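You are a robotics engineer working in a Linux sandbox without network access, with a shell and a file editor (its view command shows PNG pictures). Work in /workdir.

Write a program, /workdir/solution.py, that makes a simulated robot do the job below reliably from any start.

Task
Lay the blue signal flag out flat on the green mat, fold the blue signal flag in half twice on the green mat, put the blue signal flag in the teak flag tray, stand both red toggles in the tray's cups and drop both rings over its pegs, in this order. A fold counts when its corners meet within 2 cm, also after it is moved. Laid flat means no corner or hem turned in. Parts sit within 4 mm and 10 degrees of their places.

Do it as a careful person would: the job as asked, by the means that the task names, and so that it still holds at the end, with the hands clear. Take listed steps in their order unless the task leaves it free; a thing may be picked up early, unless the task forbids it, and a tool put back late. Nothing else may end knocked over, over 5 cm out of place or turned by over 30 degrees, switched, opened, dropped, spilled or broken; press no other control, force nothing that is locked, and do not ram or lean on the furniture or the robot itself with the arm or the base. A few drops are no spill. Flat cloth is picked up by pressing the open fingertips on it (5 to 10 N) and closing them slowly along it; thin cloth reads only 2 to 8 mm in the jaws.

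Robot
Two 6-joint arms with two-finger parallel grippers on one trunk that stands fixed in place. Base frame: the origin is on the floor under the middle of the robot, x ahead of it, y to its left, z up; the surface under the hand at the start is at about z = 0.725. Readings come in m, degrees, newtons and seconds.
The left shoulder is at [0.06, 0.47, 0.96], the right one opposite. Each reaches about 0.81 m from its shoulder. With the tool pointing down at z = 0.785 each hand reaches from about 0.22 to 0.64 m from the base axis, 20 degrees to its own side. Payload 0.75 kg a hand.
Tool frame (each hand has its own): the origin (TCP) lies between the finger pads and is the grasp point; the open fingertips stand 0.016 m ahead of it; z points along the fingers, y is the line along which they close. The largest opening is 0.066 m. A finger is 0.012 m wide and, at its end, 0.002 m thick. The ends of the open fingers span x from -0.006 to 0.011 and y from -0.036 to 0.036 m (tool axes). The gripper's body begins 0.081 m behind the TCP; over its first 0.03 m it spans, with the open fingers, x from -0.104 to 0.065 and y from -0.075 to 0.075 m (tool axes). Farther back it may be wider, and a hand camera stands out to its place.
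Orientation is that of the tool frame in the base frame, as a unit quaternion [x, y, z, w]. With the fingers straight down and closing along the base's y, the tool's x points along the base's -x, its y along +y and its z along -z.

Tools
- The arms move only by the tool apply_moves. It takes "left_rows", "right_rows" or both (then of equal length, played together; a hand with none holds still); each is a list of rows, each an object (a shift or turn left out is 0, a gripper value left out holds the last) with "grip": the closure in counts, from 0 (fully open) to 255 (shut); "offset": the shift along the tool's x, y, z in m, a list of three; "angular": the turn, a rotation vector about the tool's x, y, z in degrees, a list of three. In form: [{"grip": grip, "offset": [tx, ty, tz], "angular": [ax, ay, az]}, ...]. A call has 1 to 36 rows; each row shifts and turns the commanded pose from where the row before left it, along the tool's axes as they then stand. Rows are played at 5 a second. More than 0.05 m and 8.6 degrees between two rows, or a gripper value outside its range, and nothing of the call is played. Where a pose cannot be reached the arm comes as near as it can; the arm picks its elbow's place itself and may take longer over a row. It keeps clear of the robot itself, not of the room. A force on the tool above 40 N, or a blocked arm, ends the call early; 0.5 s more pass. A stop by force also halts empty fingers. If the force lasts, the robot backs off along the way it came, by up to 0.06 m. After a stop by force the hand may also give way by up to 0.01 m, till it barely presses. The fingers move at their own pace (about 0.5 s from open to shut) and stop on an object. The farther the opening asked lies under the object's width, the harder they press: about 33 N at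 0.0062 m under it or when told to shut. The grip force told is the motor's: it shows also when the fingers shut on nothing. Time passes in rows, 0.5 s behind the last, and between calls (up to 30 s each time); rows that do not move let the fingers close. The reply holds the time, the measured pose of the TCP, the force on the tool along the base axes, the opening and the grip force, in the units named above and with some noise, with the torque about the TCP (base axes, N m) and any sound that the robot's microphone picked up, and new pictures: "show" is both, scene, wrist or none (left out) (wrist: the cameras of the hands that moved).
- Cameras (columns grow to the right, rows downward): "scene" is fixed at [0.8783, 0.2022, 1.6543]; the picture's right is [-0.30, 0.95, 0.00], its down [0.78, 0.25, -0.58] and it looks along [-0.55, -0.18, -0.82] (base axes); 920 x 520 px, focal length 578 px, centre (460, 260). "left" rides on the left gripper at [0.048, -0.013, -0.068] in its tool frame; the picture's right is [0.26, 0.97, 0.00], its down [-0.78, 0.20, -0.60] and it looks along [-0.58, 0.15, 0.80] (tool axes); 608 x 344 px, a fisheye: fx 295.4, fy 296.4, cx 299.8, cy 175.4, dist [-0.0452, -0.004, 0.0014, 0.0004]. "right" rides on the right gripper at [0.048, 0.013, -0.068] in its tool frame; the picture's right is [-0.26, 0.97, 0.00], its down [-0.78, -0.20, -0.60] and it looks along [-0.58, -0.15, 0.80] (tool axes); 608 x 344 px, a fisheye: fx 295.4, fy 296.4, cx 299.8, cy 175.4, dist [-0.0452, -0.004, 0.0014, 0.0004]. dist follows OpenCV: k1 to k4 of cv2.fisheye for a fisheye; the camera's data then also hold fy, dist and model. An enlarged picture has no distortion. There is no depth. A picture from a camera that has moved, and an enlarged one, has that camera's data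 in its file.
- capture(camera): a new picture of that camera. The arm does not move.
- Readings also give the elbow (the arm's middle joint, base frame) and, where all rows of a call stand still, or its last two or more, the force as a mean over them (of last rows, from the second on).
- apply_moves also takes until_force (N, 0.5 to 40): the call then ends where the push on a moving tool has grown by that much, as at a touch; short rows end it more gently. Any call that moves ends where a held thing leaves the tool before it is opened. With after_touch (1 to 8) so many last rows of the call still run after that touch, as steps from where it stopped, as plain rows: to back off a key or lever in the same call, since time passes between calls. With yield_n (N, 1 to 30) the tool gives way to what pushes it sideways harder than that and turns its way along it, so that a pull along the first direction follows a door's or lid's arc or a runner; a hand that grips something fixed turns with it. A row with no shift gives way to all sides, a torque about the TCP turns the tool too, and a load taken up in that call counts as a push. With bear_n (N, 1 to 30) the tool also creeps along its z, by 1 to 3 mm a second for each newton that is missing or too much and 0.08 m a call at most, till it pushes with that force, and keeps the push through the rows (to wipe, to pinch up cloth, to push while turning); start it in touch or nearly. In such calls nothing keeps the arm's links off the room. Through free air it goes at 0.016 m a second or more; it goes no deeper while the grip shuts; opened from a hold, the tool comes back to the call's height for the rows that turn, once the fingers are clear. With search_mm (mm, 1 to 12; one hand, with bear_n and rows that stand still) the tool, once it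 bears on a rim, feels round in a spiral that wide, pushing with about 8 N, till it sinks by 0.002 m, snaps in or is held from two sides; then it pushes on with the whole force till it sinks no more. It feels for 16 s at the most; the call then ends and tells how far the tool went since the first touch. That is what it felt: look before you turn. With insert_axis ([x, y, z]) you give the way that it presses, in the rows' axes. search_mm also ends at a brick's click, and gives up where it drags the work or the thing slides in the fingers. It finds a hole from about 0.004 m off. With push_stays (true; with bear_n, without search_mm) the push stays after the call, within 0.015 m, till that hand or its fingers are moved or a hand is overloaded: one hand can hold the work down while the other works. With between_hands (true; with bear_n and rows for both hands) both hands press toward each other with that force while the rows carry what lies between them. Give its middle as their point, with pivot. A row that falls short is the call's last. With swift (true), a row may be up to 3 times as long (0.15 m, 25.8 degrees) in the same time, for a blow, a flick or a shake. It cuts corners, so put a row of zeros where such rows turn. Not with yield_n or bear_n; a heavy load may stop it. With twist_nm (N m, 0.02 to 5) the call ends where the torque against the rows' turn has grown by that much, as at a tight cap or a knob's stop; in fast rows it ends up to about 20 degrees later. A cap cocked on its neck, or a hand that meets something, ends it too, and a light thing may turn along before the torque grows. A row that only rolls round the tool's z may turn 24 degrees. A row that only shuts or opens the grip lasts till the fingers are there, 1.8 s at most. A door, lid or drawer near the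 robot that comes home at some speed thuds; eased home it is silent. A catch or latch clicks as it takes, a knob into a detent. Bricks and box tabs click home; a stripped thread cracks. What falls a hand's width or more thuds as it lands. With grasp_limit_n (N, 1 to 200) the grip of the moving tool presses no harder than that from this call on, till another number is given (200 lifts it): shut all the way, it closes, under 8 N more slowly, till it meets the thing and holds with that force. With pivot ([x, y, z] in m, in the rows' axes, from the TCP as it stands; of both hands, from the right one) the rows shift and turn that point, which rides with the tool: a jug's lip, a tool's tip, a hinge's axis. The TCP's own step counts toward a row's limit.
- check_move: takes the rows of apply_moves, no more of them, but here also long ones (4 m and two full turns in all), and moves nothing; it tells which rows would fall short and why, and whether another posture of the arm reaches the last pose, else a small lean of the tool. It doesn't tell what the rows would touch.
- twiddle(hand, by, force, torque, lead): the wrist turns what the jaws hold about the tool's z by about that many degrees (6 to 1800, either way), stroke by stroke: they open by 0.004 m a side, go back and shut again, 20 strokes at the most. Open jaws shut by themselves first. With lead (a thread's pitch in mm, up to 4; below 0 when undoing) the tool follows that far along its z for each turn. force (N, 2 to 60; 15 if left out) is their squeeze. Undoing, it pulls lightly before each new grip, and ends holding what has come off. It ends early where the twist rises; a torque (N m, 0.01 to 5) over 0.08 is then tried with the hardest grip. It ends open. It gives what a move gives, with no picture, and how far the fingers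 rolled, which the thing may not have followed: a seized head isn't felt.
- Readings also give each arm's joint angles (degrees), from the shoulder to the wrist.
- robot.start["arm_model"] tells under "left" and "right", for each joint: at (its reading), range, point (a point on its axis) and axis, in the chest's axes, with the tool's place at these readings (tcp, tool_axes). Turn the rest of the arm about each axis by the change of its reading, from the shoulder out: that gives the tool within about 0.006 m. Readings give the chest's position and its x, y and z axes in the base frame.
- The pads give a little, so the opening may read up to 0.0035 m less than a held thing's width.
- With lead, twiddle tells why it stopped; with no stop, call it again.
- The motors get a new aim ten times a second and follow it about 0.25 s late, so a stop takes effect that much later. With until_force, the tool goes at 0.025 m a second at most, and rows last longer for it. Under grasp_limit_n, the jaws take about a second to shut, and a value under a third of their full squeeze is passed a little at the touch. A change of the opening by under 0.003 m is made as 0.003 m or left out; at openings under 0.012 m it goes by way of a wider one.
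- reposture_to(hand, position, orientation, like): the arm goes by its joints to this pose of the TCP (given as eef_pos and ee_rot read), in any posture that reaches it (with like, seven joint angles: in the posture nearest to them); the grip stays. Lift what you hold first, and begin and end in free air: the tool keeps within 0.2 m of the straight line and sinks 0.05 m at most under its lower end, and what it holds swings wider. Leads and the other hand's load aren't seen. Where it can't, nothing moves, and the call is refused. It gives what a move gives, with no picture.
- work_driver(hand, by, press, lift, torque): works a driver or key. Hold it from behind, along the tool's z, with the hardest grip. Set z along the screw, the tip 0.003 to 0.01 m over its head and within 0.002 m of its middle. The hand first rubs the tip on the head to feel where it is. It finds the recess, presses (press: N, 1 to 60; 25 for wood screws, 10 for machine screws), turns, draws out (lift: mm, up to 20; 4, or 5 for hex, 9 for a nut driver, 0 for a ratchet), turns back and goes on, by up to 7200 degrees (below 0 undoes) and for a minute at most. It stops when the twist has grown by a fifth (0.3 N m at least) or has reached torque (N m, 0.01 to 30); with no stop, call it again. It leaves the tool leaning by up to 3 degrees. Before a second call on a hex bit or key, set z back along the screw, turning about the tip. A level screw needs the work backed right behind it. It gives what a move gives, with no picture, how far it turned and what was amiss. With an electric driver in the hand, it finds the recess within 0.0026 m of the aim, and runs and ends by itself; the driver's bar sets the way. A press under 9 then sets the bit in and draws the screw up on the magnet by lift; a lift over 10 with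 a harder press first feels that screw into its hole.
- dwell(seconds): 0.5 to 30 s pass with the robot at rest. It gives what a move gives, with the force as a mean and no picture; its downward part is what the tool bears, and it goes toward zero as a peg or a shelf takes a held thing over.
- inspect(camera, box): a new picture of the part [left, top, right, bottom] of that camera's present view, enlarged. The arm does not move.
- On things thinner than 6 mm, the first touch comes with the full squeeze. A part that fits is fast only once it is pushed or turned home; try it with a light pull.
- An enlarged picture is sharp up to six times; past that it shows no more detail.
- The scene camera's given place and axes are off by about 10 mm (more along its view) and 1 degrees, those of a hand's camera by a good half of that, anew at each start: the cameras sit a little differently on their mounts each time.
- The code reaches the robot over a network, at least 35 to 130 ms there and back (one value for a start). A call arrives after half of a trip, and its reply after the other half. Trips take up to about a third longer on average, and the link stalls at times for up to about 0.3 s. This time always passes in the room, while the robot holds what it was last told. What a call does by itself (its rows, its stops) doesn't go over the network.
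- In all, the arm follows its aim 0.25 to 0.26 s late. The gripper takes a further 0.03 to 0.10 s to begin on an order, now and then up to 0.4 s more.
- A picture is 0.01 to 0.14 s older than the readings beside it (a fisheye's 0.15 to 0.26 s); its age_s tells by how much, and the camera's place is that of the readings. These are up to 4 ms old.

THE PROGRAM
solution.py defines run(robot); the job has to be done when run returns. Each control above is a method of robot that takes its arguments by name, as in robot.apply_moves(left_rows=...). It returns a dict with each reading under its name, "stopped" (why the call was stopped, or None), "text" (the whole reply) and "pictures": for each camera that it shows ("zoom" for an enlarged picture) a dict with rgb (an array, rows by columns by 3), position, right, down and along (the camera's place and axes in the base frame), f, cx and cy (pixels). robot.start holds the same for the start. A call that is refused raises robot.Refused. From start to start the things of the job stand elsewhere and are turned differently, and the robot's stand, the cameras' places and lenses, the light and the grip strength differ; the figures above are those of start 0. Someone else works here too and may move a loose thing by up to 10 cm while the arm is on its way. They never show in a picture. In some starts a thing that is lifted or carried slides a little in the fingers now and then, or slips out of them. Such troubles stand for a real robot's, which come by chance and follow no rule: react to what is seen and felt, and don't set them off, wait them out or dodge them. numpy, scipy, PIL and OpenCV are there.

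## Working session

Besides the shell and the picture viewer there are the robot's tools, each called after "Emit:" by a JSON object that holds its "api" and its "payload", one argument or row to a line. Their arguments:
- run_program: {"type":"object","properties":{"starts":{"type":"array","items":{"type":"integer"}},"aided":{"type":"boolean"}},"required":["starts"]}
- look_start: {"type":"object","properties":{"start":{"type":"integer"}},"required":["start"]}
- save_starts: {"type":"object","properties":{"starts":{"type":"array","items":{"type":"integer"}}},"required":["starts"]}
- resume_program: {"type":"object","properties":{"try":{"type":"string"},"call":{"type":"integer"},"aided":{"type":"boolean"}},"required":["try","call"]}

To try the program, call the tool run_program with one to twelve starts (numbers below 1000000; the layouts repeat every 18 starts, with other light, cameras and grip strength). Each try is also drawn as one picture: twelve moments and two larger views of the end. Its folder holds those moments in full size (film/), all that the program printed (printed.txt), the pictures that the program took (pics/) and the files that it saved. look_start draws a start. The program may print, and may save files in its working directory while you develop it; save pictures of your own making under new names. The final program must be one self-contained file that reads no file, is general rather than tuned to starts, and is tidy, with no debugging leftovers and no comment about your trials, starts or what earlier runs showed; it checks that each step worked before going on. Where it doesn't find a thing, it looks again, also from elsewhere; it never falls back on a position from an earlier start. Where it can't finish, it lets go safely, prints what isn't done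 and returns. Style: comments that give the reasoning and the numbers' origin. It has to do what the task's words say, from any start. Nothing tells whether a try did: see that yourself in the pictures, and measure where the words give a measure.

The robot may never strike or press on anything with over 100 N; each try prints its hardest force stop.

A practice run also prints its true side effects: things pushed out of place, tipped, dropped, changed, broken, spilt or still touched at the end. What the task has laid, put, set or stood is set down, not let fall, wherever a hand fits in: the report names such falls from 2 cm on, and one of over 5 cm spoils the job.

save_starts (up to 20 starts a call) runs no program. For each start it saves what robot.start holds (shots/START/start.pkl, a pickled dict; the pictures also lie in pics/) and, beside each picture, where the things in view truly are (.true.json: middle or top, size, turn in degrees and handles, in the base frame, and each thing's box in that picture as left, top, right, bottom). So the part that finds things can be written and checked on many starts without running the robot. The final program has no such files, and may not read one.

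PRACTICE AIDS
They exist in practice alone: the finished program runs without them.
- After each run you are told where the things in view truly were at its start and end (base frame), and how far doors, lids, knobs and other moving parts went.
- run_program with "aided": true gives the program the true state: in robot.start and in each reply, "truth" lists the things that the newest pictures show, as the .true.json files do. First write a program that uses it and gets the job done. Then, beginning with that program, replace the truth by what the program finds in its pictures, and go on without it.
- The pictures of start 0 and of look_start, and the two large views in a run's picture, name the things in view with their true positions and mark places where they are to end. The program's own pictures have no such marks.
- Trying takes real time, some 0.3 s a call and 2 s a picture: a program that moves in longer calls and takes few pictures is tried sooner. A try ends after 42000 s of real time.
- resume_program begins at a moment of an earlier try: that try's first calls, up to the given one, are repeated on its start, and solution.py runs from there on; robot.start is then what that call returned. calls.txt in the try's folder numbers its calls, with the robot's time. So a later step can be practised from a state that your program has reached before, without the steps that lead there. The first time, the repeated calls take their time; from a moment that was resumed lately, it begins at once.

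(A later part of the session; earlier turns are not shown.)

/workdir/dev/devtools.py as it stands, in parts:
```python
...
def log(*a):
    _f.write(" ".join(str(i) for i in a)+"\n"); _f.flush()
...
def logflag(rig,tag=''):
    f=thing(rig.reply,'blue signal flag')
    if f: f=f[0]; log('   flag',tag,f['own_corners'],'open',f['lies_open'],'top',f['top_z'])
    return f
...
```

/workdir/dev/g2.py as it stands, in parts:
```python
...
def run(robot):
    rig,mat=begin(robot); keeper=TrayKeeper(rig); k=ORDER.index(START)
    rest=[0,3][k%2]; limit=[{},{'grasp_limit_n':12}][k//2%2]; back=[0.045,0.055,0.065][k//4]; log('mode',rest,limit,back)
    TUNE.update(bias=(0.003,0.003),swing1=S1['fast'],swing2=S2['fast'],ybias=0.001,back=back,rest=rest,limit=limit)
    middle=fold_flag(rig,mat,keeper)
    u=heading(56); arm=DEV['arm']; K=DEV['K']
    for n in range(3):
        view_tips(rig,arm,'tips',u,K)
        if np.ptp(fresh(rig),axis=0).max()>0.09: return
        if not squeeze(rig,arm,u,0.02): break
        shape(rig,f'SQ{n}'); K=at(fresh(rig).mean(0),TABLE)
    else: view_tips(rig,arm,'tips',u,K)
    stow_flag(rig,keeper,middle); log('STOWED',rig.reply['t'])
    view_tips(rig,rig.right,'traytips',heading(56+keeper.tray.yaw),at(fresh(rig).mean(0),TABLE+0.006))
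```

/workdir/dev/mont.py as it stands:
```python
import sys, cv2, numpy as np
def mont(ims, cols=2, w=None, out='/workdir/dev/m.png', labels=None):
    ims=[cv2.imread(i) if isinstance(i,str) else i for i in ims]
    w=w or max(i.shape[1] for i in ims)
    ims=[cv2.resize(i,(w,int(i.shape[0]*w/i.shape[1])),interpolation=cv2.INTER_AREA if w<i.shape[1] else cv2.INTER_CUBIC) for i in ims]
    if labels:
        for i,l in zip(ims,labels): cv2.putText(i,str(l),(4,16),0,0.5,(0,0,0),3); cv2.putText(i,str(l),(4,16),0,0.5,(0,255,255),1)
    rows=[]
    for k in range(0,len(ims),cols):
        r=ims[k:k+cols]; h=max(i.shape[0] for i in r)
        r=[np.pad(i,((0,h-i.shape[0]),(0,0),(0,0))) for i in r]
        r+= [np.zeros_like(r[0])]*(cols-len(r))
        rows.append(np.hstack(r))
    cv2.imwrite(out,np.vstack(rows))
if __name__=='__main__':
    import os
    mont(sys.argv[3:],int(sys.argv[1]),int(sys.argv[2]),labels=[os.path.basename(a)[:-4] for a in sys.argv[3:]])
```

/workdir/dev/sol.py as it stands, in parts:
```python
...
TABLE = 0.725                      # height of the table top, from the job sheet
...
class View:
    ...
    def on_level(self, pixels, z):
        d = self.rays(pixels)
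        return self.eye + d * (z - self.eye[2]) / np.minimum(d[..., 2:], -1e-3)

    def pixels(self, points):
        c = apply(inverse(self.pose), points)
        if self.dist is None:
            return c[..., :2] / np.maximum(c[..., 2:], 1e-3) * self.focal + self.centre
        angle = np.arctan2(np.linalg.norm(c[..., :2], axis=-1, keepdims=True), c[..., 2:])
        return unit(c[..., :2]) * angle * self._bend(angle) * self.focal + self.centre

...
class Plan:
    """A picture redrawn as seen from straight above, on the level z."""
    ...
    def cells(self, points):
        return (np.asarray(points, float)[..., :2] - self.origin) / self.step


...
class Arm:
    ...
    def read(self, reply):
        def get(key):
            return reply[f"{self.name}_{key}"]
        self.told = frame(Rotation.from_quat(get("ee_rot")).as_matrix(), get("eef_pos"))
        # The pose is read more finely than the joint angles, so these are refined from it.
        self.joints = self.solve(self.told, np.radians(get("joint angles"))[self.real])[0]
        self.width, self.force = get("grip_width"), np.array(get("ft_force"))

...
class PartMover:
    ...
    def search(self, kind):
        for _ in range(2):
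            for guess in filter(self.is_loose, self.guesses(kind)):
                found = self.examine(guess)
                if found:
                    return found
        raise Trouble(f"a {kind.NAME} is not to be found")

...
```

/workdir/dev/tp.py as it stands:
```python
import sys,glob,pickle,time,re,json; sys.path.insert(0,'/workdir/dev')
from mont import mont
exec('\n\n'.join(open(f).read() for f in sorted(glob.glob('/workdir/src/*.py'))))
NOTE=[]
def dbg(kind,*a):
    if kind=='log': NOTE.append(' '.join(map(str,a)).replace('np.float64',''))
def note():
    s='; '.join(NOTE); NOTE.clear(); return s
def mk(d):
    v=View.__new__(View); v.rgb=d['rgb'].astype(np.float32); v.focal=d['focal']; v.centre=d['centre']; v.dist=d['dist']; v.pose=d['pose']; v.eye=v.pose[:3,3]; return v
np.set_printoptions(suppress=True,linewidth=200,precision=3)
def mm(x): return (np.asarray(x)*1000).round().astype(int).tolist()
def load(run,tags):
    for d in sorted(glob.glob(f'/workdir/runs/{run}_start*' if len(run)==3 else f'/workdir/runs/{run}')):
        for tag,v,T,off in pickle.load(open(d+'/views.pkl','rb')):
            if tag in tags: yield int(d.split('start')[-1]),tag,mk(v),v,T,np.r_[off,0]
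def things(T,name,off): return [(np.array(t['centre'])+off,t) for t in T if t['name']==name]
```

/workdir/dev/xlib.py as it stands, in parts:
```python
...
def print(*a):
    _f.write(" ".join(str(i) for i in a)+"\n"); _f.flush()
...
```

```bash
cd /workdir; for d in runs/046_*; do echo ${d##*start} $(grep -h '^mode' $d/log.txt); grep -h -E '^P FOLD1|^Q (FOLD2|SQ.|seen)|off |swung|grip |rad |squeeze |TROUB' $d/log.txt | cut -c1-130; done
```

```text
216 mode 0 {} 0.045
P FOLD1   t59 L short/in/z [2, 6] [3, 12] R [1, 0] [0, 1] at [445, 191] [444, -188] 0.46 0.744
   off [0, 2] lower 4 upper 7
   grip 0.0024 3.2
   swung 0.0024 3.2 None
Q FOLD2   t82 MAX 29 H 29 at [430,-4] [[9,-3,4],[-10,10,7],[-4,7,1],[6,-14,12]] top 0.747 w66.1 w14.7 
   rad [2, 3, 3, -8] tan [-9, 14, 7, -13]
   squeeze 3 1 29 out 34 pull 0.02 lean 10
Q SQ0     t100 MAX 16 H 16 at [444,12] [[8,-3,3],[-7,3,2],[-1,1,0],[0,-3,14]] top 0.747 w66.1 w11.5 
   rad [2, -1, 1, -2] tan [-8, 8, 2, -1]
   squeeze 1 0 16 out 68 pull 0.02 lean 14
Q SQ1     t115 MAX 13 H 9 at [453,32] [[5,2,4],[-4,2,3],[-1,3,1],[1,-6,11]] top 0.75 w66.1 w12.6 
   rad [4, -1, 1, -4] tan [-3, 4, 2, -4]
Q seen    t123 MAX 13 H 9 at [453,32] [[5,2,4],[-4,2,3],[-1,3,1],[1,-6,11]] top 0.75 w66.1 w65.8 
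Q seen    t145 MAX 16 H 13 at [452,-368] [[3,5,10],[-4,-2,8],[-5,3,8],[6,-6,17]] top 0.771 w66.1 w66.1 
217 mode 3 {} 0.045
P FOLD1   t59 L short/in/z [0, 5] [3, 11] R [-6, -1] [0, 1] at [448, 174] [439, -206] 0.47 0.74
   off [1, 1] lower 0 upper 3
   grip 0.0022 3.2
   swung 0.002 3.5 None
Q FOLD2   t84 MAX 96 H 96 at [453,20] [[-26,27,12],[-34,32,1],[30,-19,2],[30,-39,11]] top 0.773 w65.8 w14.6 
   rad [8, 7, 1, -16] tan [37, 46, -36, -47]
   squeeze 3 1 96 out 42 pull 0.02 lean 16
Q SQ0     t103 MAX 35 H 35 at [470,38] [[-10,6,1],[-12,11,0],[10,-3,1],[13,-14,3]] top 0.763 w65.8 w12.3 
   rad [-1, 2, 3, -4] tan [12, 16, -10, -18]
   squeeze 3 1 35 out 45 pull 0.02 lean 22
Q SQ1     t121 MAX 25 H 24 at [485,48] [[-6,4,1],[-8,6,0],[8,3,0],[5,-13,7]] top 0.764 w65.8 w12.3 
   rad [1, 1, 7, -8] tan [7, 10, -5, -12]
   squeeze 3 1 24 out 33 pull 0.02 lean 28
Q SQ2     t137 MAX 21 H 21 at [498,60] [[-8,5,1],[-7,1,0],[9,4,0],[6,-10,7]] top 0.765 w65.8 w11.5 
Q seen    t146 MAX 21 H 21 at [498,60] [[-8,5,1],[-7,1,0],[9,4,0],[6,-10,7]] top 0.765 w65.8 w65.8 
Q seen    t169 MAX 33 H 31 at [540,-391] [[-8,6,10],[-11,4,6],[7,5,12],[13,-16,17]] top 0.764 w65.8 w66.1 
218 mode 0 {'grasp_limit_n': 12} 0.045
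P FOLD1   t62 L short/in/z [6, 4] [3, 11] R [-5, 3] [0, 0] at [456, 209] [443, -170] 0.47 0.741
   off [0, -2] lower 2 upper 3
   grip 0.0022 10.0
   swung 0.0022 10.1 None
Q FOLD2   t88 MAX 33 H 33 at [429,91] [[10,-5,5],[-16,15,7],[5,-6,1],[1,-4,12]] top 0.759 w14.7 w65.8 
   rad [2, 4, -2, -4] tan [-11, 22, -8, -3]
   squeeze 1 0 33 out 52 pull 0.02 lean 10
Q SQ0     t110 MAX 11 H 11 at [433,118] [[5,1,3],[-4,6,4],[0,-4,1],[-1,-3,9]] top 0.759 w12.3 w65.8 
   rad [4, 3, -3, -3] tan [-4, 7, -2, -1]
   squeeze 2 1 11 out 22 pull 0.02 lean 10
Q SQ1     t126 MAX 16 H 16 at [445,140] [[7,-3,1],[-5,7,5],[-1,-2,0],[-1,-2,1]] top 0.758 w11.8 w65.8 
   rad [1, 3, -2, -2] tan [-7, 8, 0, 0]
   squeeze 1 0 16 out 50 pull 0.02 lean 10
Q SQ2     t143 MAX 8 H 8 at [458,164] [[5,0,2],[-2,4,1],[-1,-3,1],[-2,-1,5]] top 0.758 w12.0 w65.8 
Q seen    t151 MAX 8 H 8 at [458,164] [[5,0,2],[-2,4,1],[-1,-3,1],[-2,-1,5]] top 0.758 w65.5 w65.8 
TROUBLE a place is out of reach
219 mode 3 {'grasp_limit_n': 12} 0.045
P FOLD1   t58 L short/in/z [8, 7] [3, 11] R [7, 1] [0, 1] at [457, 176] [450, -203] 0.49 0.738
   off [0, 1] lower 0 upper 4
   grip 0.0022 14.0
   swung 0.0022 13.5 None
Q FOLD2   t84 MAX 24 H 20 at [428,-13] [[1,5,7],[1,4,5],[8,-8,0],[-10,0,14]] top 0.764 w66.0 w14.6 
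   rad [4, 4, -2, -6] tan [2, 1, -11, 8]
   squeeze 3 2 20 out 66 pull 0.02 lean 10
Q SQ0     t100 MAX 15 H 14 at [444,6] [[4,3,6],[2,3,4],[3,-7,0],[-8,3,6]] top 0.762 w66.0 w12.4 
   rad [4, 3, -5, -2] tan [-2, 0, -6, 8]
   squeeze 3 2 14 out 45 pull 0.02 lean 10
Q SQ1     t114 MAX 14 H 14 at [453,30] [[2,3,6],[4,0,1],[2,-7,0],[-8,3,3]] top 0.761 w66.0 w12.4 
   rad [4, 2, -4, -2] tan [0, -3, -5, 8]
   squeeze 3 2 14 out 45 pull 0.02 lean 18
Q SQ2     t129 MAX 13 H 11 at [469,48] [[2,5,7],[2,1,6],[1,-6,0],[-4,1,4]] top 0.761 w66.0 w12.1 
Q seen    t137 MAX 13 H 11 at [469,48] [[2,5,7],[2,1,6],[1,-6,0],[-4,1,4]] top 0.761 w66.0 w66.0 
Q seen    t158 MAX 12 H 9 at [472,-412] [[2,5,17],[0,-1,11],[-1,-1,7],[-2,-3,16]] top 0.771 w66.0 w65.7 
220 mode 0 {} 0.055
P FOLD1   t59 L short/in/z [8, 5] [3, 12] R [1, 2] [0, 1] at [449, 172] [447, -206] 0.47 0.744
   off [1, -1] lower 1 upper 2
   grip 0.0025 7.6
   swung 0.0022 8.0 None
Q FOLD2   t85 MAX 35 H 33 at [452,-26] [[0,2,6],[1,6,7],[14,-13,1],[-14,4,13]] top 0.762 w65.5 w15.5 
   rad [2, 6, -3, -5] tan [1, 3, -19, 14]
   squeeze 3 2 33 out 59 pull 0.02 lean 10
Q SQ0     t104 MAX 20 H 16 at [461,-5] [[3,1,7],[-3,5,8],[6,-8,1],[-7,1,13]] top 0.763 w65.5 w12.3 
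   rad [3, 3, -3, -3] tan [-2, 5, -10, 6]
   squeeze 3 2 16 out 55 pull 0.02 lean 12
Q SQ1     t120 MAX 12 H 11 at [472,16] [[-1,2,2],[4,2,6],[1,-8,0],[-4,2,2]] top 0.763 w65.5 w12.3 
   rad [2, 4, -6, 0] tan [2, -2, -5, 4]
   squeeze 3 2 11 out 22 pull 0.02 lean 20
Q SQ2     t138 MAX 11 H 8 at [485,33] [[0,3,3],[4,2,1],[-2,-4,0],[-3,-2,9]] top 0.764 w65.5 w12.0 
Q seen    t146 MAX 11 H 8 at [485,33] [[0,3,3],[4,2,1],[-2,-4,0],[-3,-2,9]] top 0.764 w65.5 w66.0 
Q seen    t171 MAX 13 H 10 at [472,-388] [[-1,2,14],[1,5,10],[4,-3,8],[-4,-4,18]] top 0.77 w65.5 w66.0 
221 mode 3 {} 0.055
P FOLD1   t64 L short/in/z [4, 5] [3, 11] R [-1, 1] [0, 1] at [452, 175] [447, -204] 0.46 0.743
   off [2, 1] lower 3 upper 4
   grip 0.0023 6.8
   swung 0.0023 6.4 None
Q FOLD2   t91 MAX 67 H 67 at [435,-22] [[3,14,7],[-1,20,8],[0,-47,0],[-3,11,13]] top 0.76 w65.9 w14.5 
   rad [14, 17, -38, 8] tan [5, 12, -26, 9]
Q seen    t100 MAX 67 H 67 at [435,-22] [[3,14,7],[-1,20,8],[0,-47,0],[-3,11,13]] top 0.76 w65.9 w65.9 
Q seen    t122 MAX 19 H 14 at [475,-342] [[0,1,13],[-1,3,13],[6,3,6],[-5,-6,19]] top 0.77 w65.9 w65.5 
222 mode 0 {'grasp_limit_n': 12} 0.055
P FOLD1   t58 L short/in/z [3, 7] [3, 14] R [2, 1] [0, 1] at [450, 175] [443, -203] 0.46 0.741
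   off [1, 0] lower 3 upper 6
   grip 0.0027 10.7
   swung 0.0027 10.5 None
Q FOLD2   t82 MAX 28 H 28 at [449,-17] [[4,-4,4],[-9,16,9],[8,0,1],[-2,-11,12]] top 0.76 w65.4 w14.4 
   rad [-1, 8, 4, -11] tan [-5, 16, -7, -4]
   squeeze 3 1 28 out 15 pull 0.02 lean 10
Q SQ0     t100 MAX 22 H 22 at [457,4] [[3,-1,13],[-11,9,8],[7,-3,10],[0,-4,13]] top 0.761 w65.4 w11.8 
   rad [0, 2, 1, -3] tan [-4, 14, -8, -2]
   squeeze 2 1 22 out 54 pull 0.02 lean 14
Q SQ1     t116 MAX 15 H 12 at [463,23] [[1,6,5],[-4,-2,1],[5,2,8],[-3,-5,14]] top 0.762 w65.4 w11.8 
   rad [5, -4, 4, -6] tan [2, 2, -3, -1]
Q seen    t124 MAX 15 H 12 at [463,23] [[1,6,5],[-4,-2,1],[5,2,8],[-3,-5,14]] top 0.762 w65.4 w65.4 
Q seen    t147 MAX 17 H 16 at [487,-433] [[0,8,12],[-3,-4,7],[9,-3,15],[-7,-1,21]] top 0.765 w65.4 w66.1 
223 mode 3 {'grasp_limit_n': 12} 0.055
P FOLD1   t58 L short/in/z [1, 7] [3, 12] R [-1, 1] [0, 0] at [446, 209] [445, -170] 0.45 0.743
   off [0, 3] lower 3 upper 5
   off [-1, -1] lower -6 upper -3
   grip 0.0022 13.6
   swung 0.0022 13.6 None
Q FOLD2   t90 MAX 65 H 65 at [444,86] [[-11,24,3],[1,-3,1],[23,-31,1],[-11,11,13]] top 0.754 w14.6 w66.0 
   rad [13, -2, -13, 2] tan [23, -2, -36, 15]
   squeeze 2 0 65 out 32 pull 0.02 lean 10
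Q SQ0     t111 MAX 24 H 24 at [460,111] [[0,9,4],[-5,-4,3],[11,-11,5],[-5,7,5]] top 0.754 w11.8 w66.0 
   rad [7, -6, -3, 3] tan [5, 2, -15, 8]
   squeeze 3 2 24 out 42 pull 0.02 lean 10
Q SQ1     t129 MAX 13 H 13 at [475,133] [[2,6,0],[-4,-5,1],[4,-6,0],[-3,4,1]] top 0.755 w11.6 w66.0 
   rad [6, -6, -2, 2] tan [2, 0, -7, 5]
   squeeze 3 2 12 out 35 pull 0.02 lean 10
Q SQ2     t144 MAX 14 H 14 at [492,155] [[2,7,2],[-3,-6,2],[4,-7,0],[-3,6,2]] top 0.755 w11.8 w66.0 
Q seen    t153 MAX 14 H 14 at [492,155] [[2,7,2],[-3,-6,2],[4,-7,0],[-3,6,2]] top 0.755 w66.0 w66.0 
Q seen    t176 MAX 16 H 15 at [481,-324] [[-4,6,12],[0,-5,8],[7,-5,7],[-4,4,12]] top 0.767 w66.0 w65.6 
224 mode 0 {} 0.065
P FOLD1   t58 L short/in/z [4, 4] [3, 13] R [-5, 4] [0, 0] at [447, 174] [439, -205] 0.45 0.746
   off [-1, -1] lower 3 upper 2
   grip 0.003 4.1
   swung 0.002 33.3 None
Q FOLD2   t84 MAX 18 H 13 at [444,-9] [[1,0,6],[-3,5,7],[7,-2,1],[-6,-2,14]] top 0.752 w66.0 w14.7 
   rad [0, 2, 2, -5] tan [-1, 5, -7, 4]
   squeeze 3 2 13 out 90 pull 0.02 lean 10
Q SQ0     t102 MAX 13 H 7 at [449,6] [[0,-1,5],[-1,4,5],[1,-3,0],[-1,-1,13]] top 0.751 w66.0 w12.5 
   rad [0, 3, -2, -1] tan [-1, 3, -3, 0]
Q seen    t111 MAX 13 H 7 at [449,6] [[0,-1,5],[-1,4,5],[1,-3,0],[-1,-1,13]] top 0.751 w66.0 w65.8 
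Q seen    t134 MAX 10 H 5 at [523,-409] [[1,-3,13],[1,3,12],[-1,3,10],[-1,-3,19]] top 0.771 w66.0 w66.0 
228 mode 3 {} 0.065
P FOLD1   t60 L short/in/z [-2, 6] [3, 12] R [-1, 2] [0, 0] at [439, 263] [442, -114] 0.42 0.74
   off [-1, 1] lower 0 upper 2
   grip 0.0018 33.1
   swung 0.0018 32.6 None
Q FOLD2   t87 MAX 46 H 46 at [454,84] [[-9,12,8],[2,5,4],[19,-24,1],[-10,7,15]] top 0.757 w14.6 w66.0 
   rad [5, 5, -10, 0] tan [15, 2, -29, 13]
   squeeze 2 0 46 out 38 pull 0.02 lean 10
Q SQ0     t108 MAX 12 H 12 at [473,106] [[-2,2,5],[2,2,3],[3,-7,3],[-3,3,5]] top 0.756 w12.2 w66.0 
   rad [1, 3, -4, 1] tan [3, -1, -6, 4]
   squeeze 3 2 12 out 31 pull 0.02 lean 10
Q SQ1     t124 MAX 9 H 9 at [488,128] [[-1,1,3],[2,0,1],[1,-5,2],[-3,3,3]] top 0.756 w11.8 w66.0 
   rad [1, 1, -3, 1] tan [1, -2, -4, 4]
Q seen    t133 MAX 9 H 9 at [488,128] [[-1,1,3],[2,0,1],[1,-5,2],[-3,3,3]] top 0.756 w66.0 w66.0 
Q seen    t156 MAX 16 H 12 at [469,-303] [[-2,2,19],[2,-1,12],[5,-4,10],[-4,4,20]] top 0.759 w66.0 w66.0 
230 mode 0 {'grasp_limit_n': 12} 0.065
TROUBLE the flag does not lie flat
232 mode 3 {'grasp_limit_n': 12} 0.065
TROUBLE the flag does not lie flat
```

```bash
cd /workdir; for s in 230 232; do echo == $s; grep -v -E 'stroke|V tray|  A ' runs/046_start$s/log.txt | cut -c1-190 | head -70; done; echo == 218; tail -5 runs/046_start218/log.txt | cut -c1-200
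```

```text
== 230
mode 0 {'grasp_limit_n': 12} 0.065
   V outer [-2, -3] [-1, -1] [-1, 2] [-1, 3]
   V exact None [0, -1] [1, 1] [12, 31]
S flat=False t21 C [[326,43,0],[317,-211,11],[617,-203,0],[621,-8,2]] d03 299 d12 300 MAX 381 open 0.63 top 0.755 
   station 0.135 [1, 126, 0, 181]
   V outer [-1, -11] [-1, 0] [1, 2] [4, -1]
   V exact [-3, -3] [0, -1] [3, 0] [4, 8]
S flat=False t39 C [[294,143,0],[284,-231,12],[566,-235,0],[567,135,16]] d03 274 d12 282 MAX 466 open 0.94 top 0.746 
   station -0.05 [22, 15, 16, 11]
   V outer [-2, -2] [0, 0] [1, 2] [6, -1]
   V exact None [1, -1] [3, 1] [3, 8]
S flat=False t53 C [[307,129,0],[301,-245,12],[583,-246,0],[575,125,18]] d03 269 d12 282 MAX 466 open 0.94 top 0.743 
   station 0.05 [24, 6, 17, 10]
   V outer [-1, -4] [0, -1] [1, 1] [5, -2]
   V exact None [2, -2] [3, 0] [3, 8]
S flat=False t66 C [[284,126,0],[281,-244,11],[564,-244,0],[553,126,20]] d03 270 d12 283 MAX 464 open 0.95 top 0.745 
   station -0.05 [25, 11, 16, 11]
   V outer [-2, -3] [0, 0] [1, 3] [6, 0]
   V exact [-4, -2] [1, -1] [3, 1] [3, 7]
S flat=False t81 C [[311,133,0],[302,-242,11],[584,-244,0],[579,128,16]] d03 269 d12 282 MAX 465 open 0.94 top 0.742 
   station 0.05 [24, 6, 17, 9]
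   V outer [0, -2] [-2, 0] [1, 1] [3, -1]
   V exact None None [3, 1] [3, 7]
S flat=False t94 C [[283,125,0],[281,-243,11],[563,-244,0],[552,128,17]] d03 270 d12 282 MAX 463 open 0.94 top 0.742 
   station -0.05 [28, 12, 15, 8]
   V outer [-1, -3] [-1, 0] [1, 3] [6, 0]
   V exact [-3, -2] [1, -1] [3, 1] [1, 7]
S flat=False t108 C [[312,132,0],[303,-243,11],[584,-246,0],[580,126,15]] d03 268 d12 281 MAX 466 open 0.94 top 0.742 
   station 0.05 [25, 6, 17, 9]
TROUBLE the flag does not lie flat
== 232
mode 3 {'grasp_limit_n': 12} 0.065
   V outer [-4, -3] [1, 2] [1, 3] [-3, 5]
   V exact [-27, 3] [2, 2] [3, 2] [8, 31]
S flat=False t20 C [[281,245,0],[272,-9,11],[572,-1,0],[576,194,2]] d03 299 d12 300 MAX 381 open 0.63 top 0.755 
   station 0.135 [1, 129, 0, 181]
   V outer [-3, -2] [1, 0] [3, 3] [4, 0]
   V exact [-4, -2] [2, 0] [5, 2] [6, 5]
S flat=False t33 C [[277,267,0],[267,-108,10],[566,-114,0],[566,226,11]] d03 292 d12 299 MAX 478 open 0.97 top 0.753 
   station -0.07 [2, 5, -1, 41]
   V outer [-4, -3] [1, 0] [2, 3] [-1, -1]
   V exact [-5, -2] [2, 0] [4, 1] [8, 11]
S flat=True t47 C [[291,278,0],[268,-97,11],[567,-112,0],[566,251,14]] d03 277 d12 300 MAX 478 open 0.98 top 0.742 
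   aim l[-1.6  1.1  0.6] r[ 0.  -0.5  1.3]
PINCH l w0.1 d [114, 102] r w2.1 d [129, 108]
   STOP 61.2 stopped in row 1 (left hand): the held thing left the tool; the comman
   V outer [-3, -2] [2, 1] [2, 4] [-1, -2]
   V exact [-4, -2] [3, 2] [4, 2] [2, 9]
S flat=False t75 C [[303,269,0],[292,-106,12],[537,-113,0],[532,253,14]] d03 230 d12 245 MAX 448 open 0.82 top 0.746 
   station -0.05 [69, 6, 55, 17]
   V outer [-4, 0] [3, 1] [2, 3] [2, 2]
   V exact [-4, -1] [3, 3] [4, 2] [-3, 8]
S flat=False t91 C [[346,281,0],[309,-93,11],[568,-113,0],[574,258,10]] d03 229 d12 260 MAX 452 open 0.84 top 0.744 
   station 0.05 [65, 4, 41, 8]
   V outer [-2, -3] [2, 0] [2, 2] [1, 0]
   V exact [-3, -2] [3, 0] [4, 2] [-3, 7]
S flat=False t106 C [[277,259,0],[276,-112,10],[535,-110,0],[505,259,10]] d03 228 d12 259 MAX 450 open 0.84 top 0.745 
   station -0.05 [68, 10, 41, 10]
   V outer [-4, -1] [2, 0] [3, 3] [3, 1]
   V exact [-4, 0] [2, 1] [4, 2] [3, 8]
S flat=False t120 C [[344,278,0],[308,-95,10],[568,-114,0],[570,256,11]] d03 227 d12 261 MAX 451 open 0.84 top 0.744 
   station 0.05 [66, 5, 39, 10]
   V outer [-3, -3] [1, 0] [3, 2] [1, -1]
   V exact [-4, -3] [2, 0] [5, 1] [-2, 7]
S flat=False t134 C [[273,263,0],[269,-109,10],[529,-108,0],[500,261,11]] d03 227 d12 260 MAX 451 open 0.85 top 0.745 
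   station -0.05 [69, 9, 37, 11]
   V outer [-4, -1] [2, 1] [3, 4] [3, 1]
   V exact [-4, 0] [2, 1] [5, 3] [1, 7]
S flat=False t149 C [[352,283,0],[308,-89,10],[566,-113,0],[575,258,9]] d03 225 d12 259 MAX 450 open 0.84 top 0.744 
   station 0.05 [69, 6, 40, 10]
   V outer [-2, -3] [2, 0] [3, 3] [1, -1]
   V exact [-4, -2] [3, 1] [6, 3] [0, 4]
S flat=False t162 C [[278,260,0],[272,-112,10],[531,-111,0],[502,259,9]] d03 224 d12 259 MAX 449 open 0.83 top 0.745 
   station -0.05 [72, 9, 40, 11]
TROUBLE the flag does not lie flat
== 218
Q SQ2     t143 MAX 8 H 8 at [458,164] [[5,0,2],[-2,4,1],[-1,-3,1],[-2,-1,5]] top 0.758 w12.0 w65.8 
   V tray t147 [448, -411] -15.4 err [3, 0] 0.6
   bundle [394, 88] [118, 173] -35 inside 0.0
Q seen    t151 MAX 8 H 8 at [458,164] [[5,0,2],[-2,4,1],[-1,-3,1],[-2,-1,5]] top 0.758 w65.5 w65.8 
TROUBLE a place is out of reach
```

```bash
cd /workdir; ls runs/046_start232/*.jpg | sed 's/.*\///' | tr '\n' ' '; echo; ls runs/046_start230/*.jpg | sed 's/.*\///' | tr '\n' ' '; python3 dev/mont.py 3 520 $(ls runs/046_start232/s*sides*.jpg | sed -n '3p;5p;6p;7p;8p;9p') $(ls runs/046_start230/s*sides*.jpg | sed -n '3p;4p;7p')
```

```text
s01_trayr.jpg s02_trayr.jpg s03_sidesl.jpg s04_sidesr.jpg s05_sidesl.jpg s06_sidesr.jpg s07_sidesl.jpg s08_sidesr.jpg s09_trayr.jpg s10_sidesl.jpg s11_sidesr.jpg s12_sidesl.jpg s13_sidesr.jpg s14_sidesl.jpg s15_sidesr.jpg s16_sidesl.jpg s17_sidesr.jpg s18_sidesl.jpg s19_sidesr.jpg s20_sidesl.jpg s21_sidesr.jpg s22_sidesl.jpg s23_sidesr.jpg 
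s01_trayr.jpg s02_trayr.jpg s03_sidesl.jpg s04_sidesr.jpg s05_sidesl.jpg s06_sidesr.jpg s07_sidesl.jpg s08_sidesr.jpg s09_sidesl.jpg s10_sidesr.jpg s11_sidesl.jpg s12_sidesr.jpg s13_sidesl.jpg s14_sidesr.jpg s15_sidesl.jpg s16_sidesr.jpg 
```

View /workdir/dev/m.png

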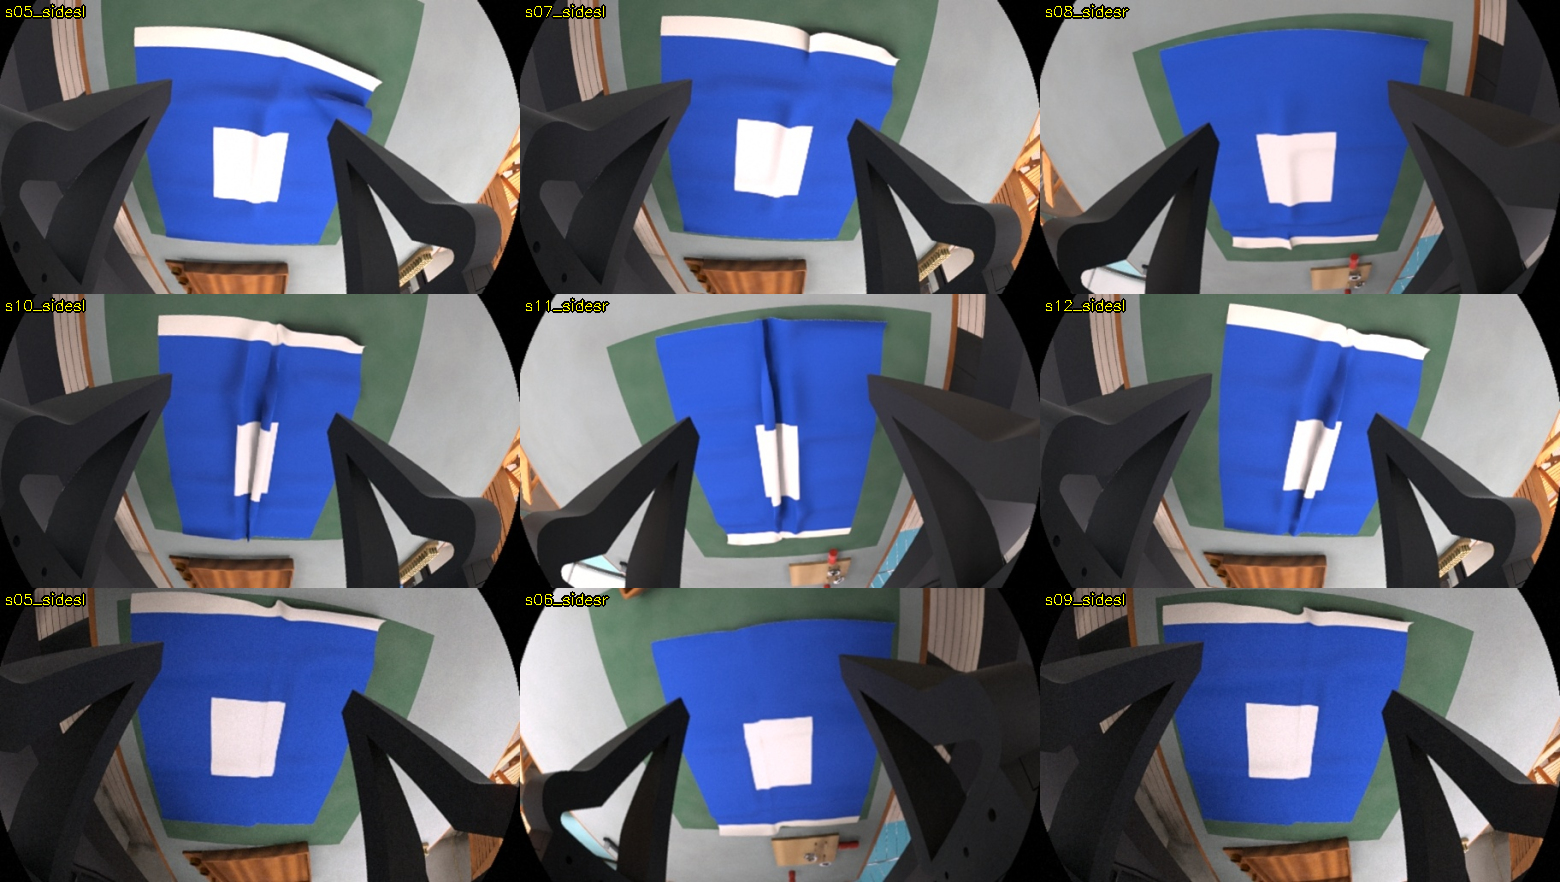

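```bash
cd /workdir; cat > /tmp/sp.py <<'EOF'
import glob,re,json,numpy as np
rows={}
for d in sorted(glob.glob('/workdir/runs/0[34]*_start*')):
    r=int(d.split('/')[-1][:3]); s=int(d.split('start')[-1])
    if r<36 or r in(40,41,42,43): continue
    L=[l for l in open(d+'/log.txt') if l.startswith('S flat')]
    out=[]
    for l in L[1:4]:
        C=np.array(json.loads(re.search(r'C (\[\[.*?\]\])',l).group(1)),float); H=np.linalg.norm(C[:,None,:2]-C[:,:2],axis=2)
        out.append(f"{'T' if 'True' in l else 'F'} {378-H[0,1]:.0f}/{378-H[2,3]:.0f} {300-H[0,3]:.0f}/{300-H[1,2]:.0f} h{float(l.split('top')[1].split()[0])*1000-725:.0f}")
    rows.setdefault(s,[]).append(f"{r}: "+' > '.join(out))
for s,v in rows.items(): print(s,' | '.join(v))
EOF
python3 /tmp/sp.py
```

```text
216 36: F 6/25 1/-0 h23 > T 12/11 2/-0 h14 | 37: T 15/17 1/1 h19 | 38: F 22/10 2/1 h18 > T 11/8 3/1 h13 | 39: F 19/12 3/1 h17 > T 8/7 8/1 h18 | 44: T 15/8 -0/3 h15 | 45: T 9/22 1/-0 h21 | 46: T 11/16 1/1 h15
217 36: T 7/12 1/-0 h13 | 37: T 10/7 2/1 h13 | 38: T 11/8 -0/1 h13 | 39: T 11/6 -0/-0 h12 | 44: T 4/11 1/1 h13 | 45: T 5/17 1/-0 h17 | 46: T 7/2 5/-0 h12
218 36: T 6/16 1/-0 h16 | 37: T 8/16 1/-0 h18 | 38: T 9/13 1/2 h16 | 39: T 10/14 1/-0 h13 | 44: T 5/14 1/1 h17 | 45: T 5/5 1/12 h15 | 46: T 13/8 1/-0 h14
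219 36: T 11/7 5/-0 h15 | 37: T 10/19 2/1 h19 | 38: T 11/13 1/2 h14 | 39: T 10/17 1/1 h16 | 44: T 10/21 2/1 h20 | 45: T 4/18 1/2 h19 | 46: T 11/12 -0/1 h14
220 36: T 11/16 1/1 h17 | 37: T 10/11 1/1 h14 | 38: T 11/9 1/-0 h14 | 39: T 14/11 1/-0 h16 | 44: T 4/9 1/-0 h12 | 45: T 12/4 1/-0 h13 | 46: T 7/16 1/1 h18
221 36: T 7/6 2/1 h15 | 37: T 4/8 -0/2 h13 | 38: T 8/4 1/0 h12 | 39: T 5/6 7/3 h18 | 44: T 7/13 -0/3 h14 | 45: T 5/13 1/2 h13 | 46: T 8/12 1/1 h14
222 36: T 11/10 1/1 h13 | 37: F 4/31 8/1 h26 > T 7/14 16/2 h18 | 38: T 10/13 1/1 h14 | 39: T 7/14 -0/-0 h15 | 44: T 14/13 -0/3 h16 | 45: T 9/17 0/1 h17 | 46: T 15/10 2/-0 h15
223 36: T 7/25 1/-0 h23 | 37: T 13/19 4/-0 h23 | 38: F 67/78 -0/3 h29 > T 10/9 1/3 h17 | 39: T 4/15 5/1 h21 | 44: T 6/21 1/-0 h22 | 45: T 6/16 1/-0 h19 | 46: T 4/20 -0/-0 h19
224 36: T 9/15 1/2 h13 | 37: T 11/11 2/1 h14 | 38: T 12/18 1/1 h19 | 39: T 7/20 1/1 h16 | 44: T 9/13 1/-0 h14 | 45: T 8/6 -0/11 h18 | 46: T 4/21 1/-0 h16
228 36: T 8/8 1/1 h14 | 37: T 7/13 1/0 h13 | 38: T 5/7 4/1 h16 | 39: T 5/4 2/1 h13 | 44: T 6/10 -0/1 h13 | 45: T 4/12 1/-0 h14 | 46: T 6/8 1/1 h13
230 36: T 12/4 4/-0 h17 | 37: T 5/4 2/1 h14 | 38: T 4/2 6/-0 h11 | 39: F 8/3 2/-0 h15 > F 56/4 13/24 h17 > F 45/11 46/32 h17 | 44: T 6/12 1/1 h14 | 45: T 7/11 -0/-0 h13 | 46: F 4/8 27/18 h21 > F 4/7 32/18 h18 > F 8/8 31/17 h20
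232 36: T 3/15 2/-0 h15 | 37: T 2/12 4/1 h19 | 38: T 4/11 1/1 h14 | 39: T 4/10 1/2 h14 | 44: T 4/10 2/-0 h15 | 45: T 3/10 1/1 h14 | 46: F 3/38 8/1 h28 > T 2/15 24/1 h17 > F 3/12 70/55 h21
```

```bash
cd /workdir; python3 dev/mont.py 4 400 $(for s in 216 217 218 219 220 221 222 223 224 228; do ls runs/046_start$s/s*bundle*.jpg | head -1; done) $(for s in 216 219 220 221 222 224; do ls runs/046_start$s/s*bundle*.jpg | tail -1; done)
```

```text
(no output)
```

View /workdir/dev/m.png

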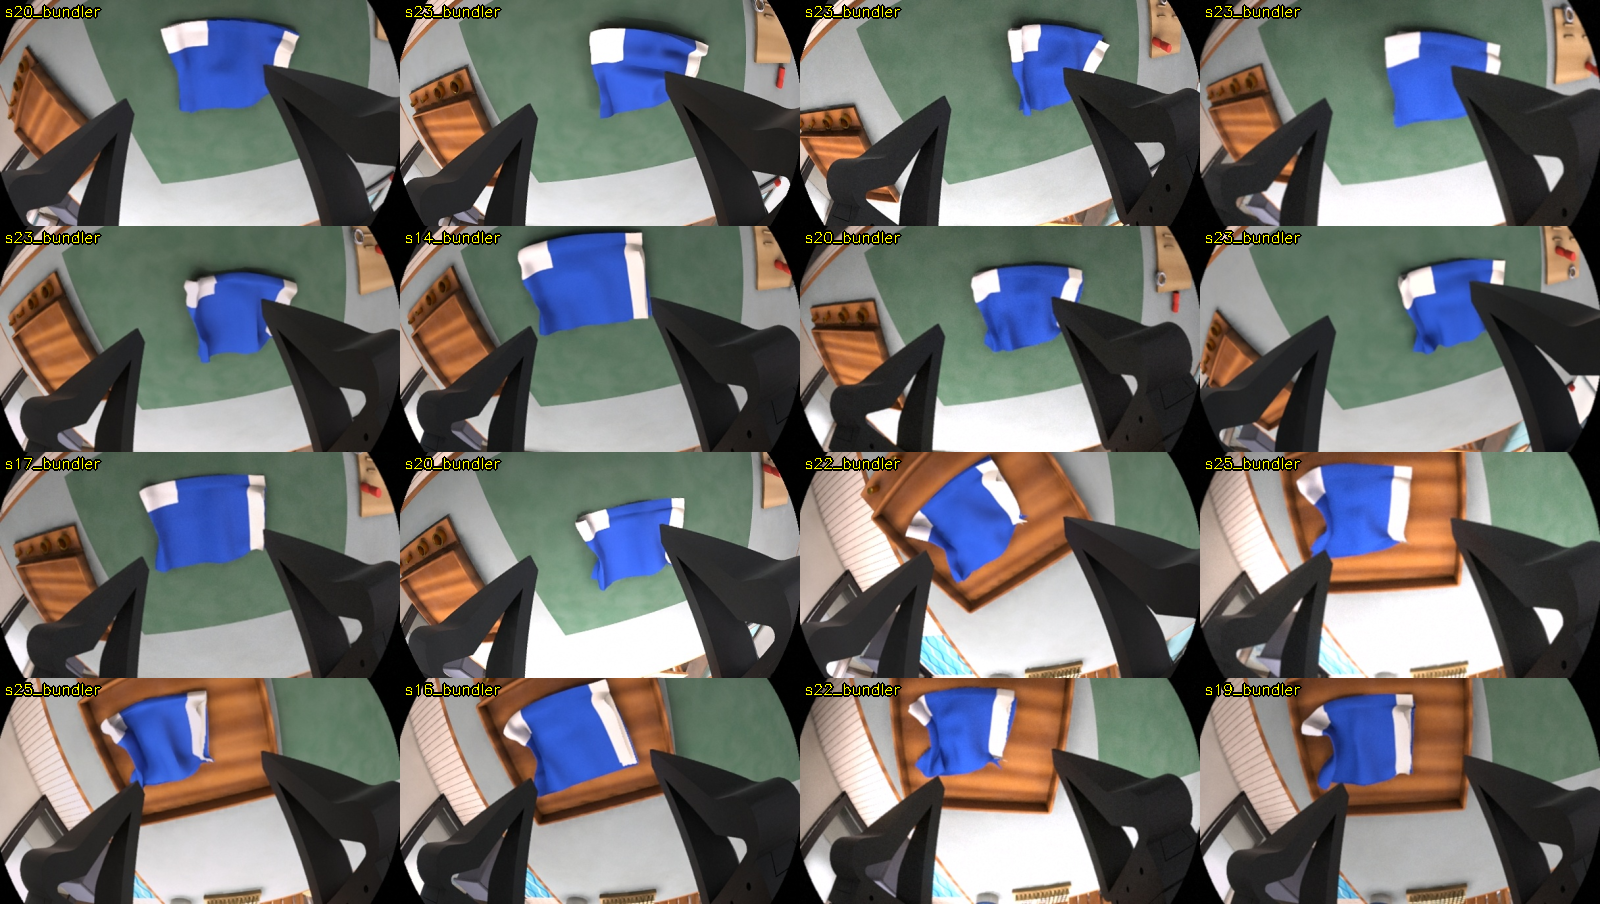

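```bash
cd /workdir; cat > /tmp/tv.py <<'EOF'
exec(open('/workdir/dev/tp.py').read())
ims=[];n={}
run=sys.argv[1]; lo,hi=int(sys.argv[2]),int(sys.argv[3])
for s,tag,v,raw,T,off in load(run,('tips','traytips')):
    if raw['dist'] is not None: continue
    C=np.array([t for t in T if t['name']=='blue signal flag'][0]['own_corners'])+off
    z=TABLE+0.003+0.006*(tag!='tips')
    P=Plan(v,C.mean(0),0.05,z,0.0003); im=np.clip(P.rgb,0,255).astype(np.uint8).copy()
    for i,c in enumerate(C):
        q=P.cells(v.on_level(v.pixels(c),z)); cv2.circle(im,tuple(np.round(q).astype(int)),2,(255,0,0),-1); cv2.putText(im,str(i),tuple(np.round(q+[3,-3]).astype(int)),0,0.4,(255,255,0),1)
    n[s]=n.get(s,0)+1; cv2.putText(im,f'{s} {tag} {n[s]}',(3,12),0,0.45,(255,255,0),1); ims.append(im)
ims=ims[lo:hi]; W=5
while len(ims)%W: ims.append(ims[0]*0)
cv2.imwrite('/workdir/dev/m.png',np.vstack([np.hstack(ims[i:i+W]) for i in range(0,len(ims),W)])[...,::-1]); print(n)
EOF
python3 /tmp/tv.py 046 0 20
```

```text
{216: 4, 217: 5, 218: 4, 219: 5, 220: 5, 221: 2, 222: 4, 223: 5, 224: 3, 228: 4}
```

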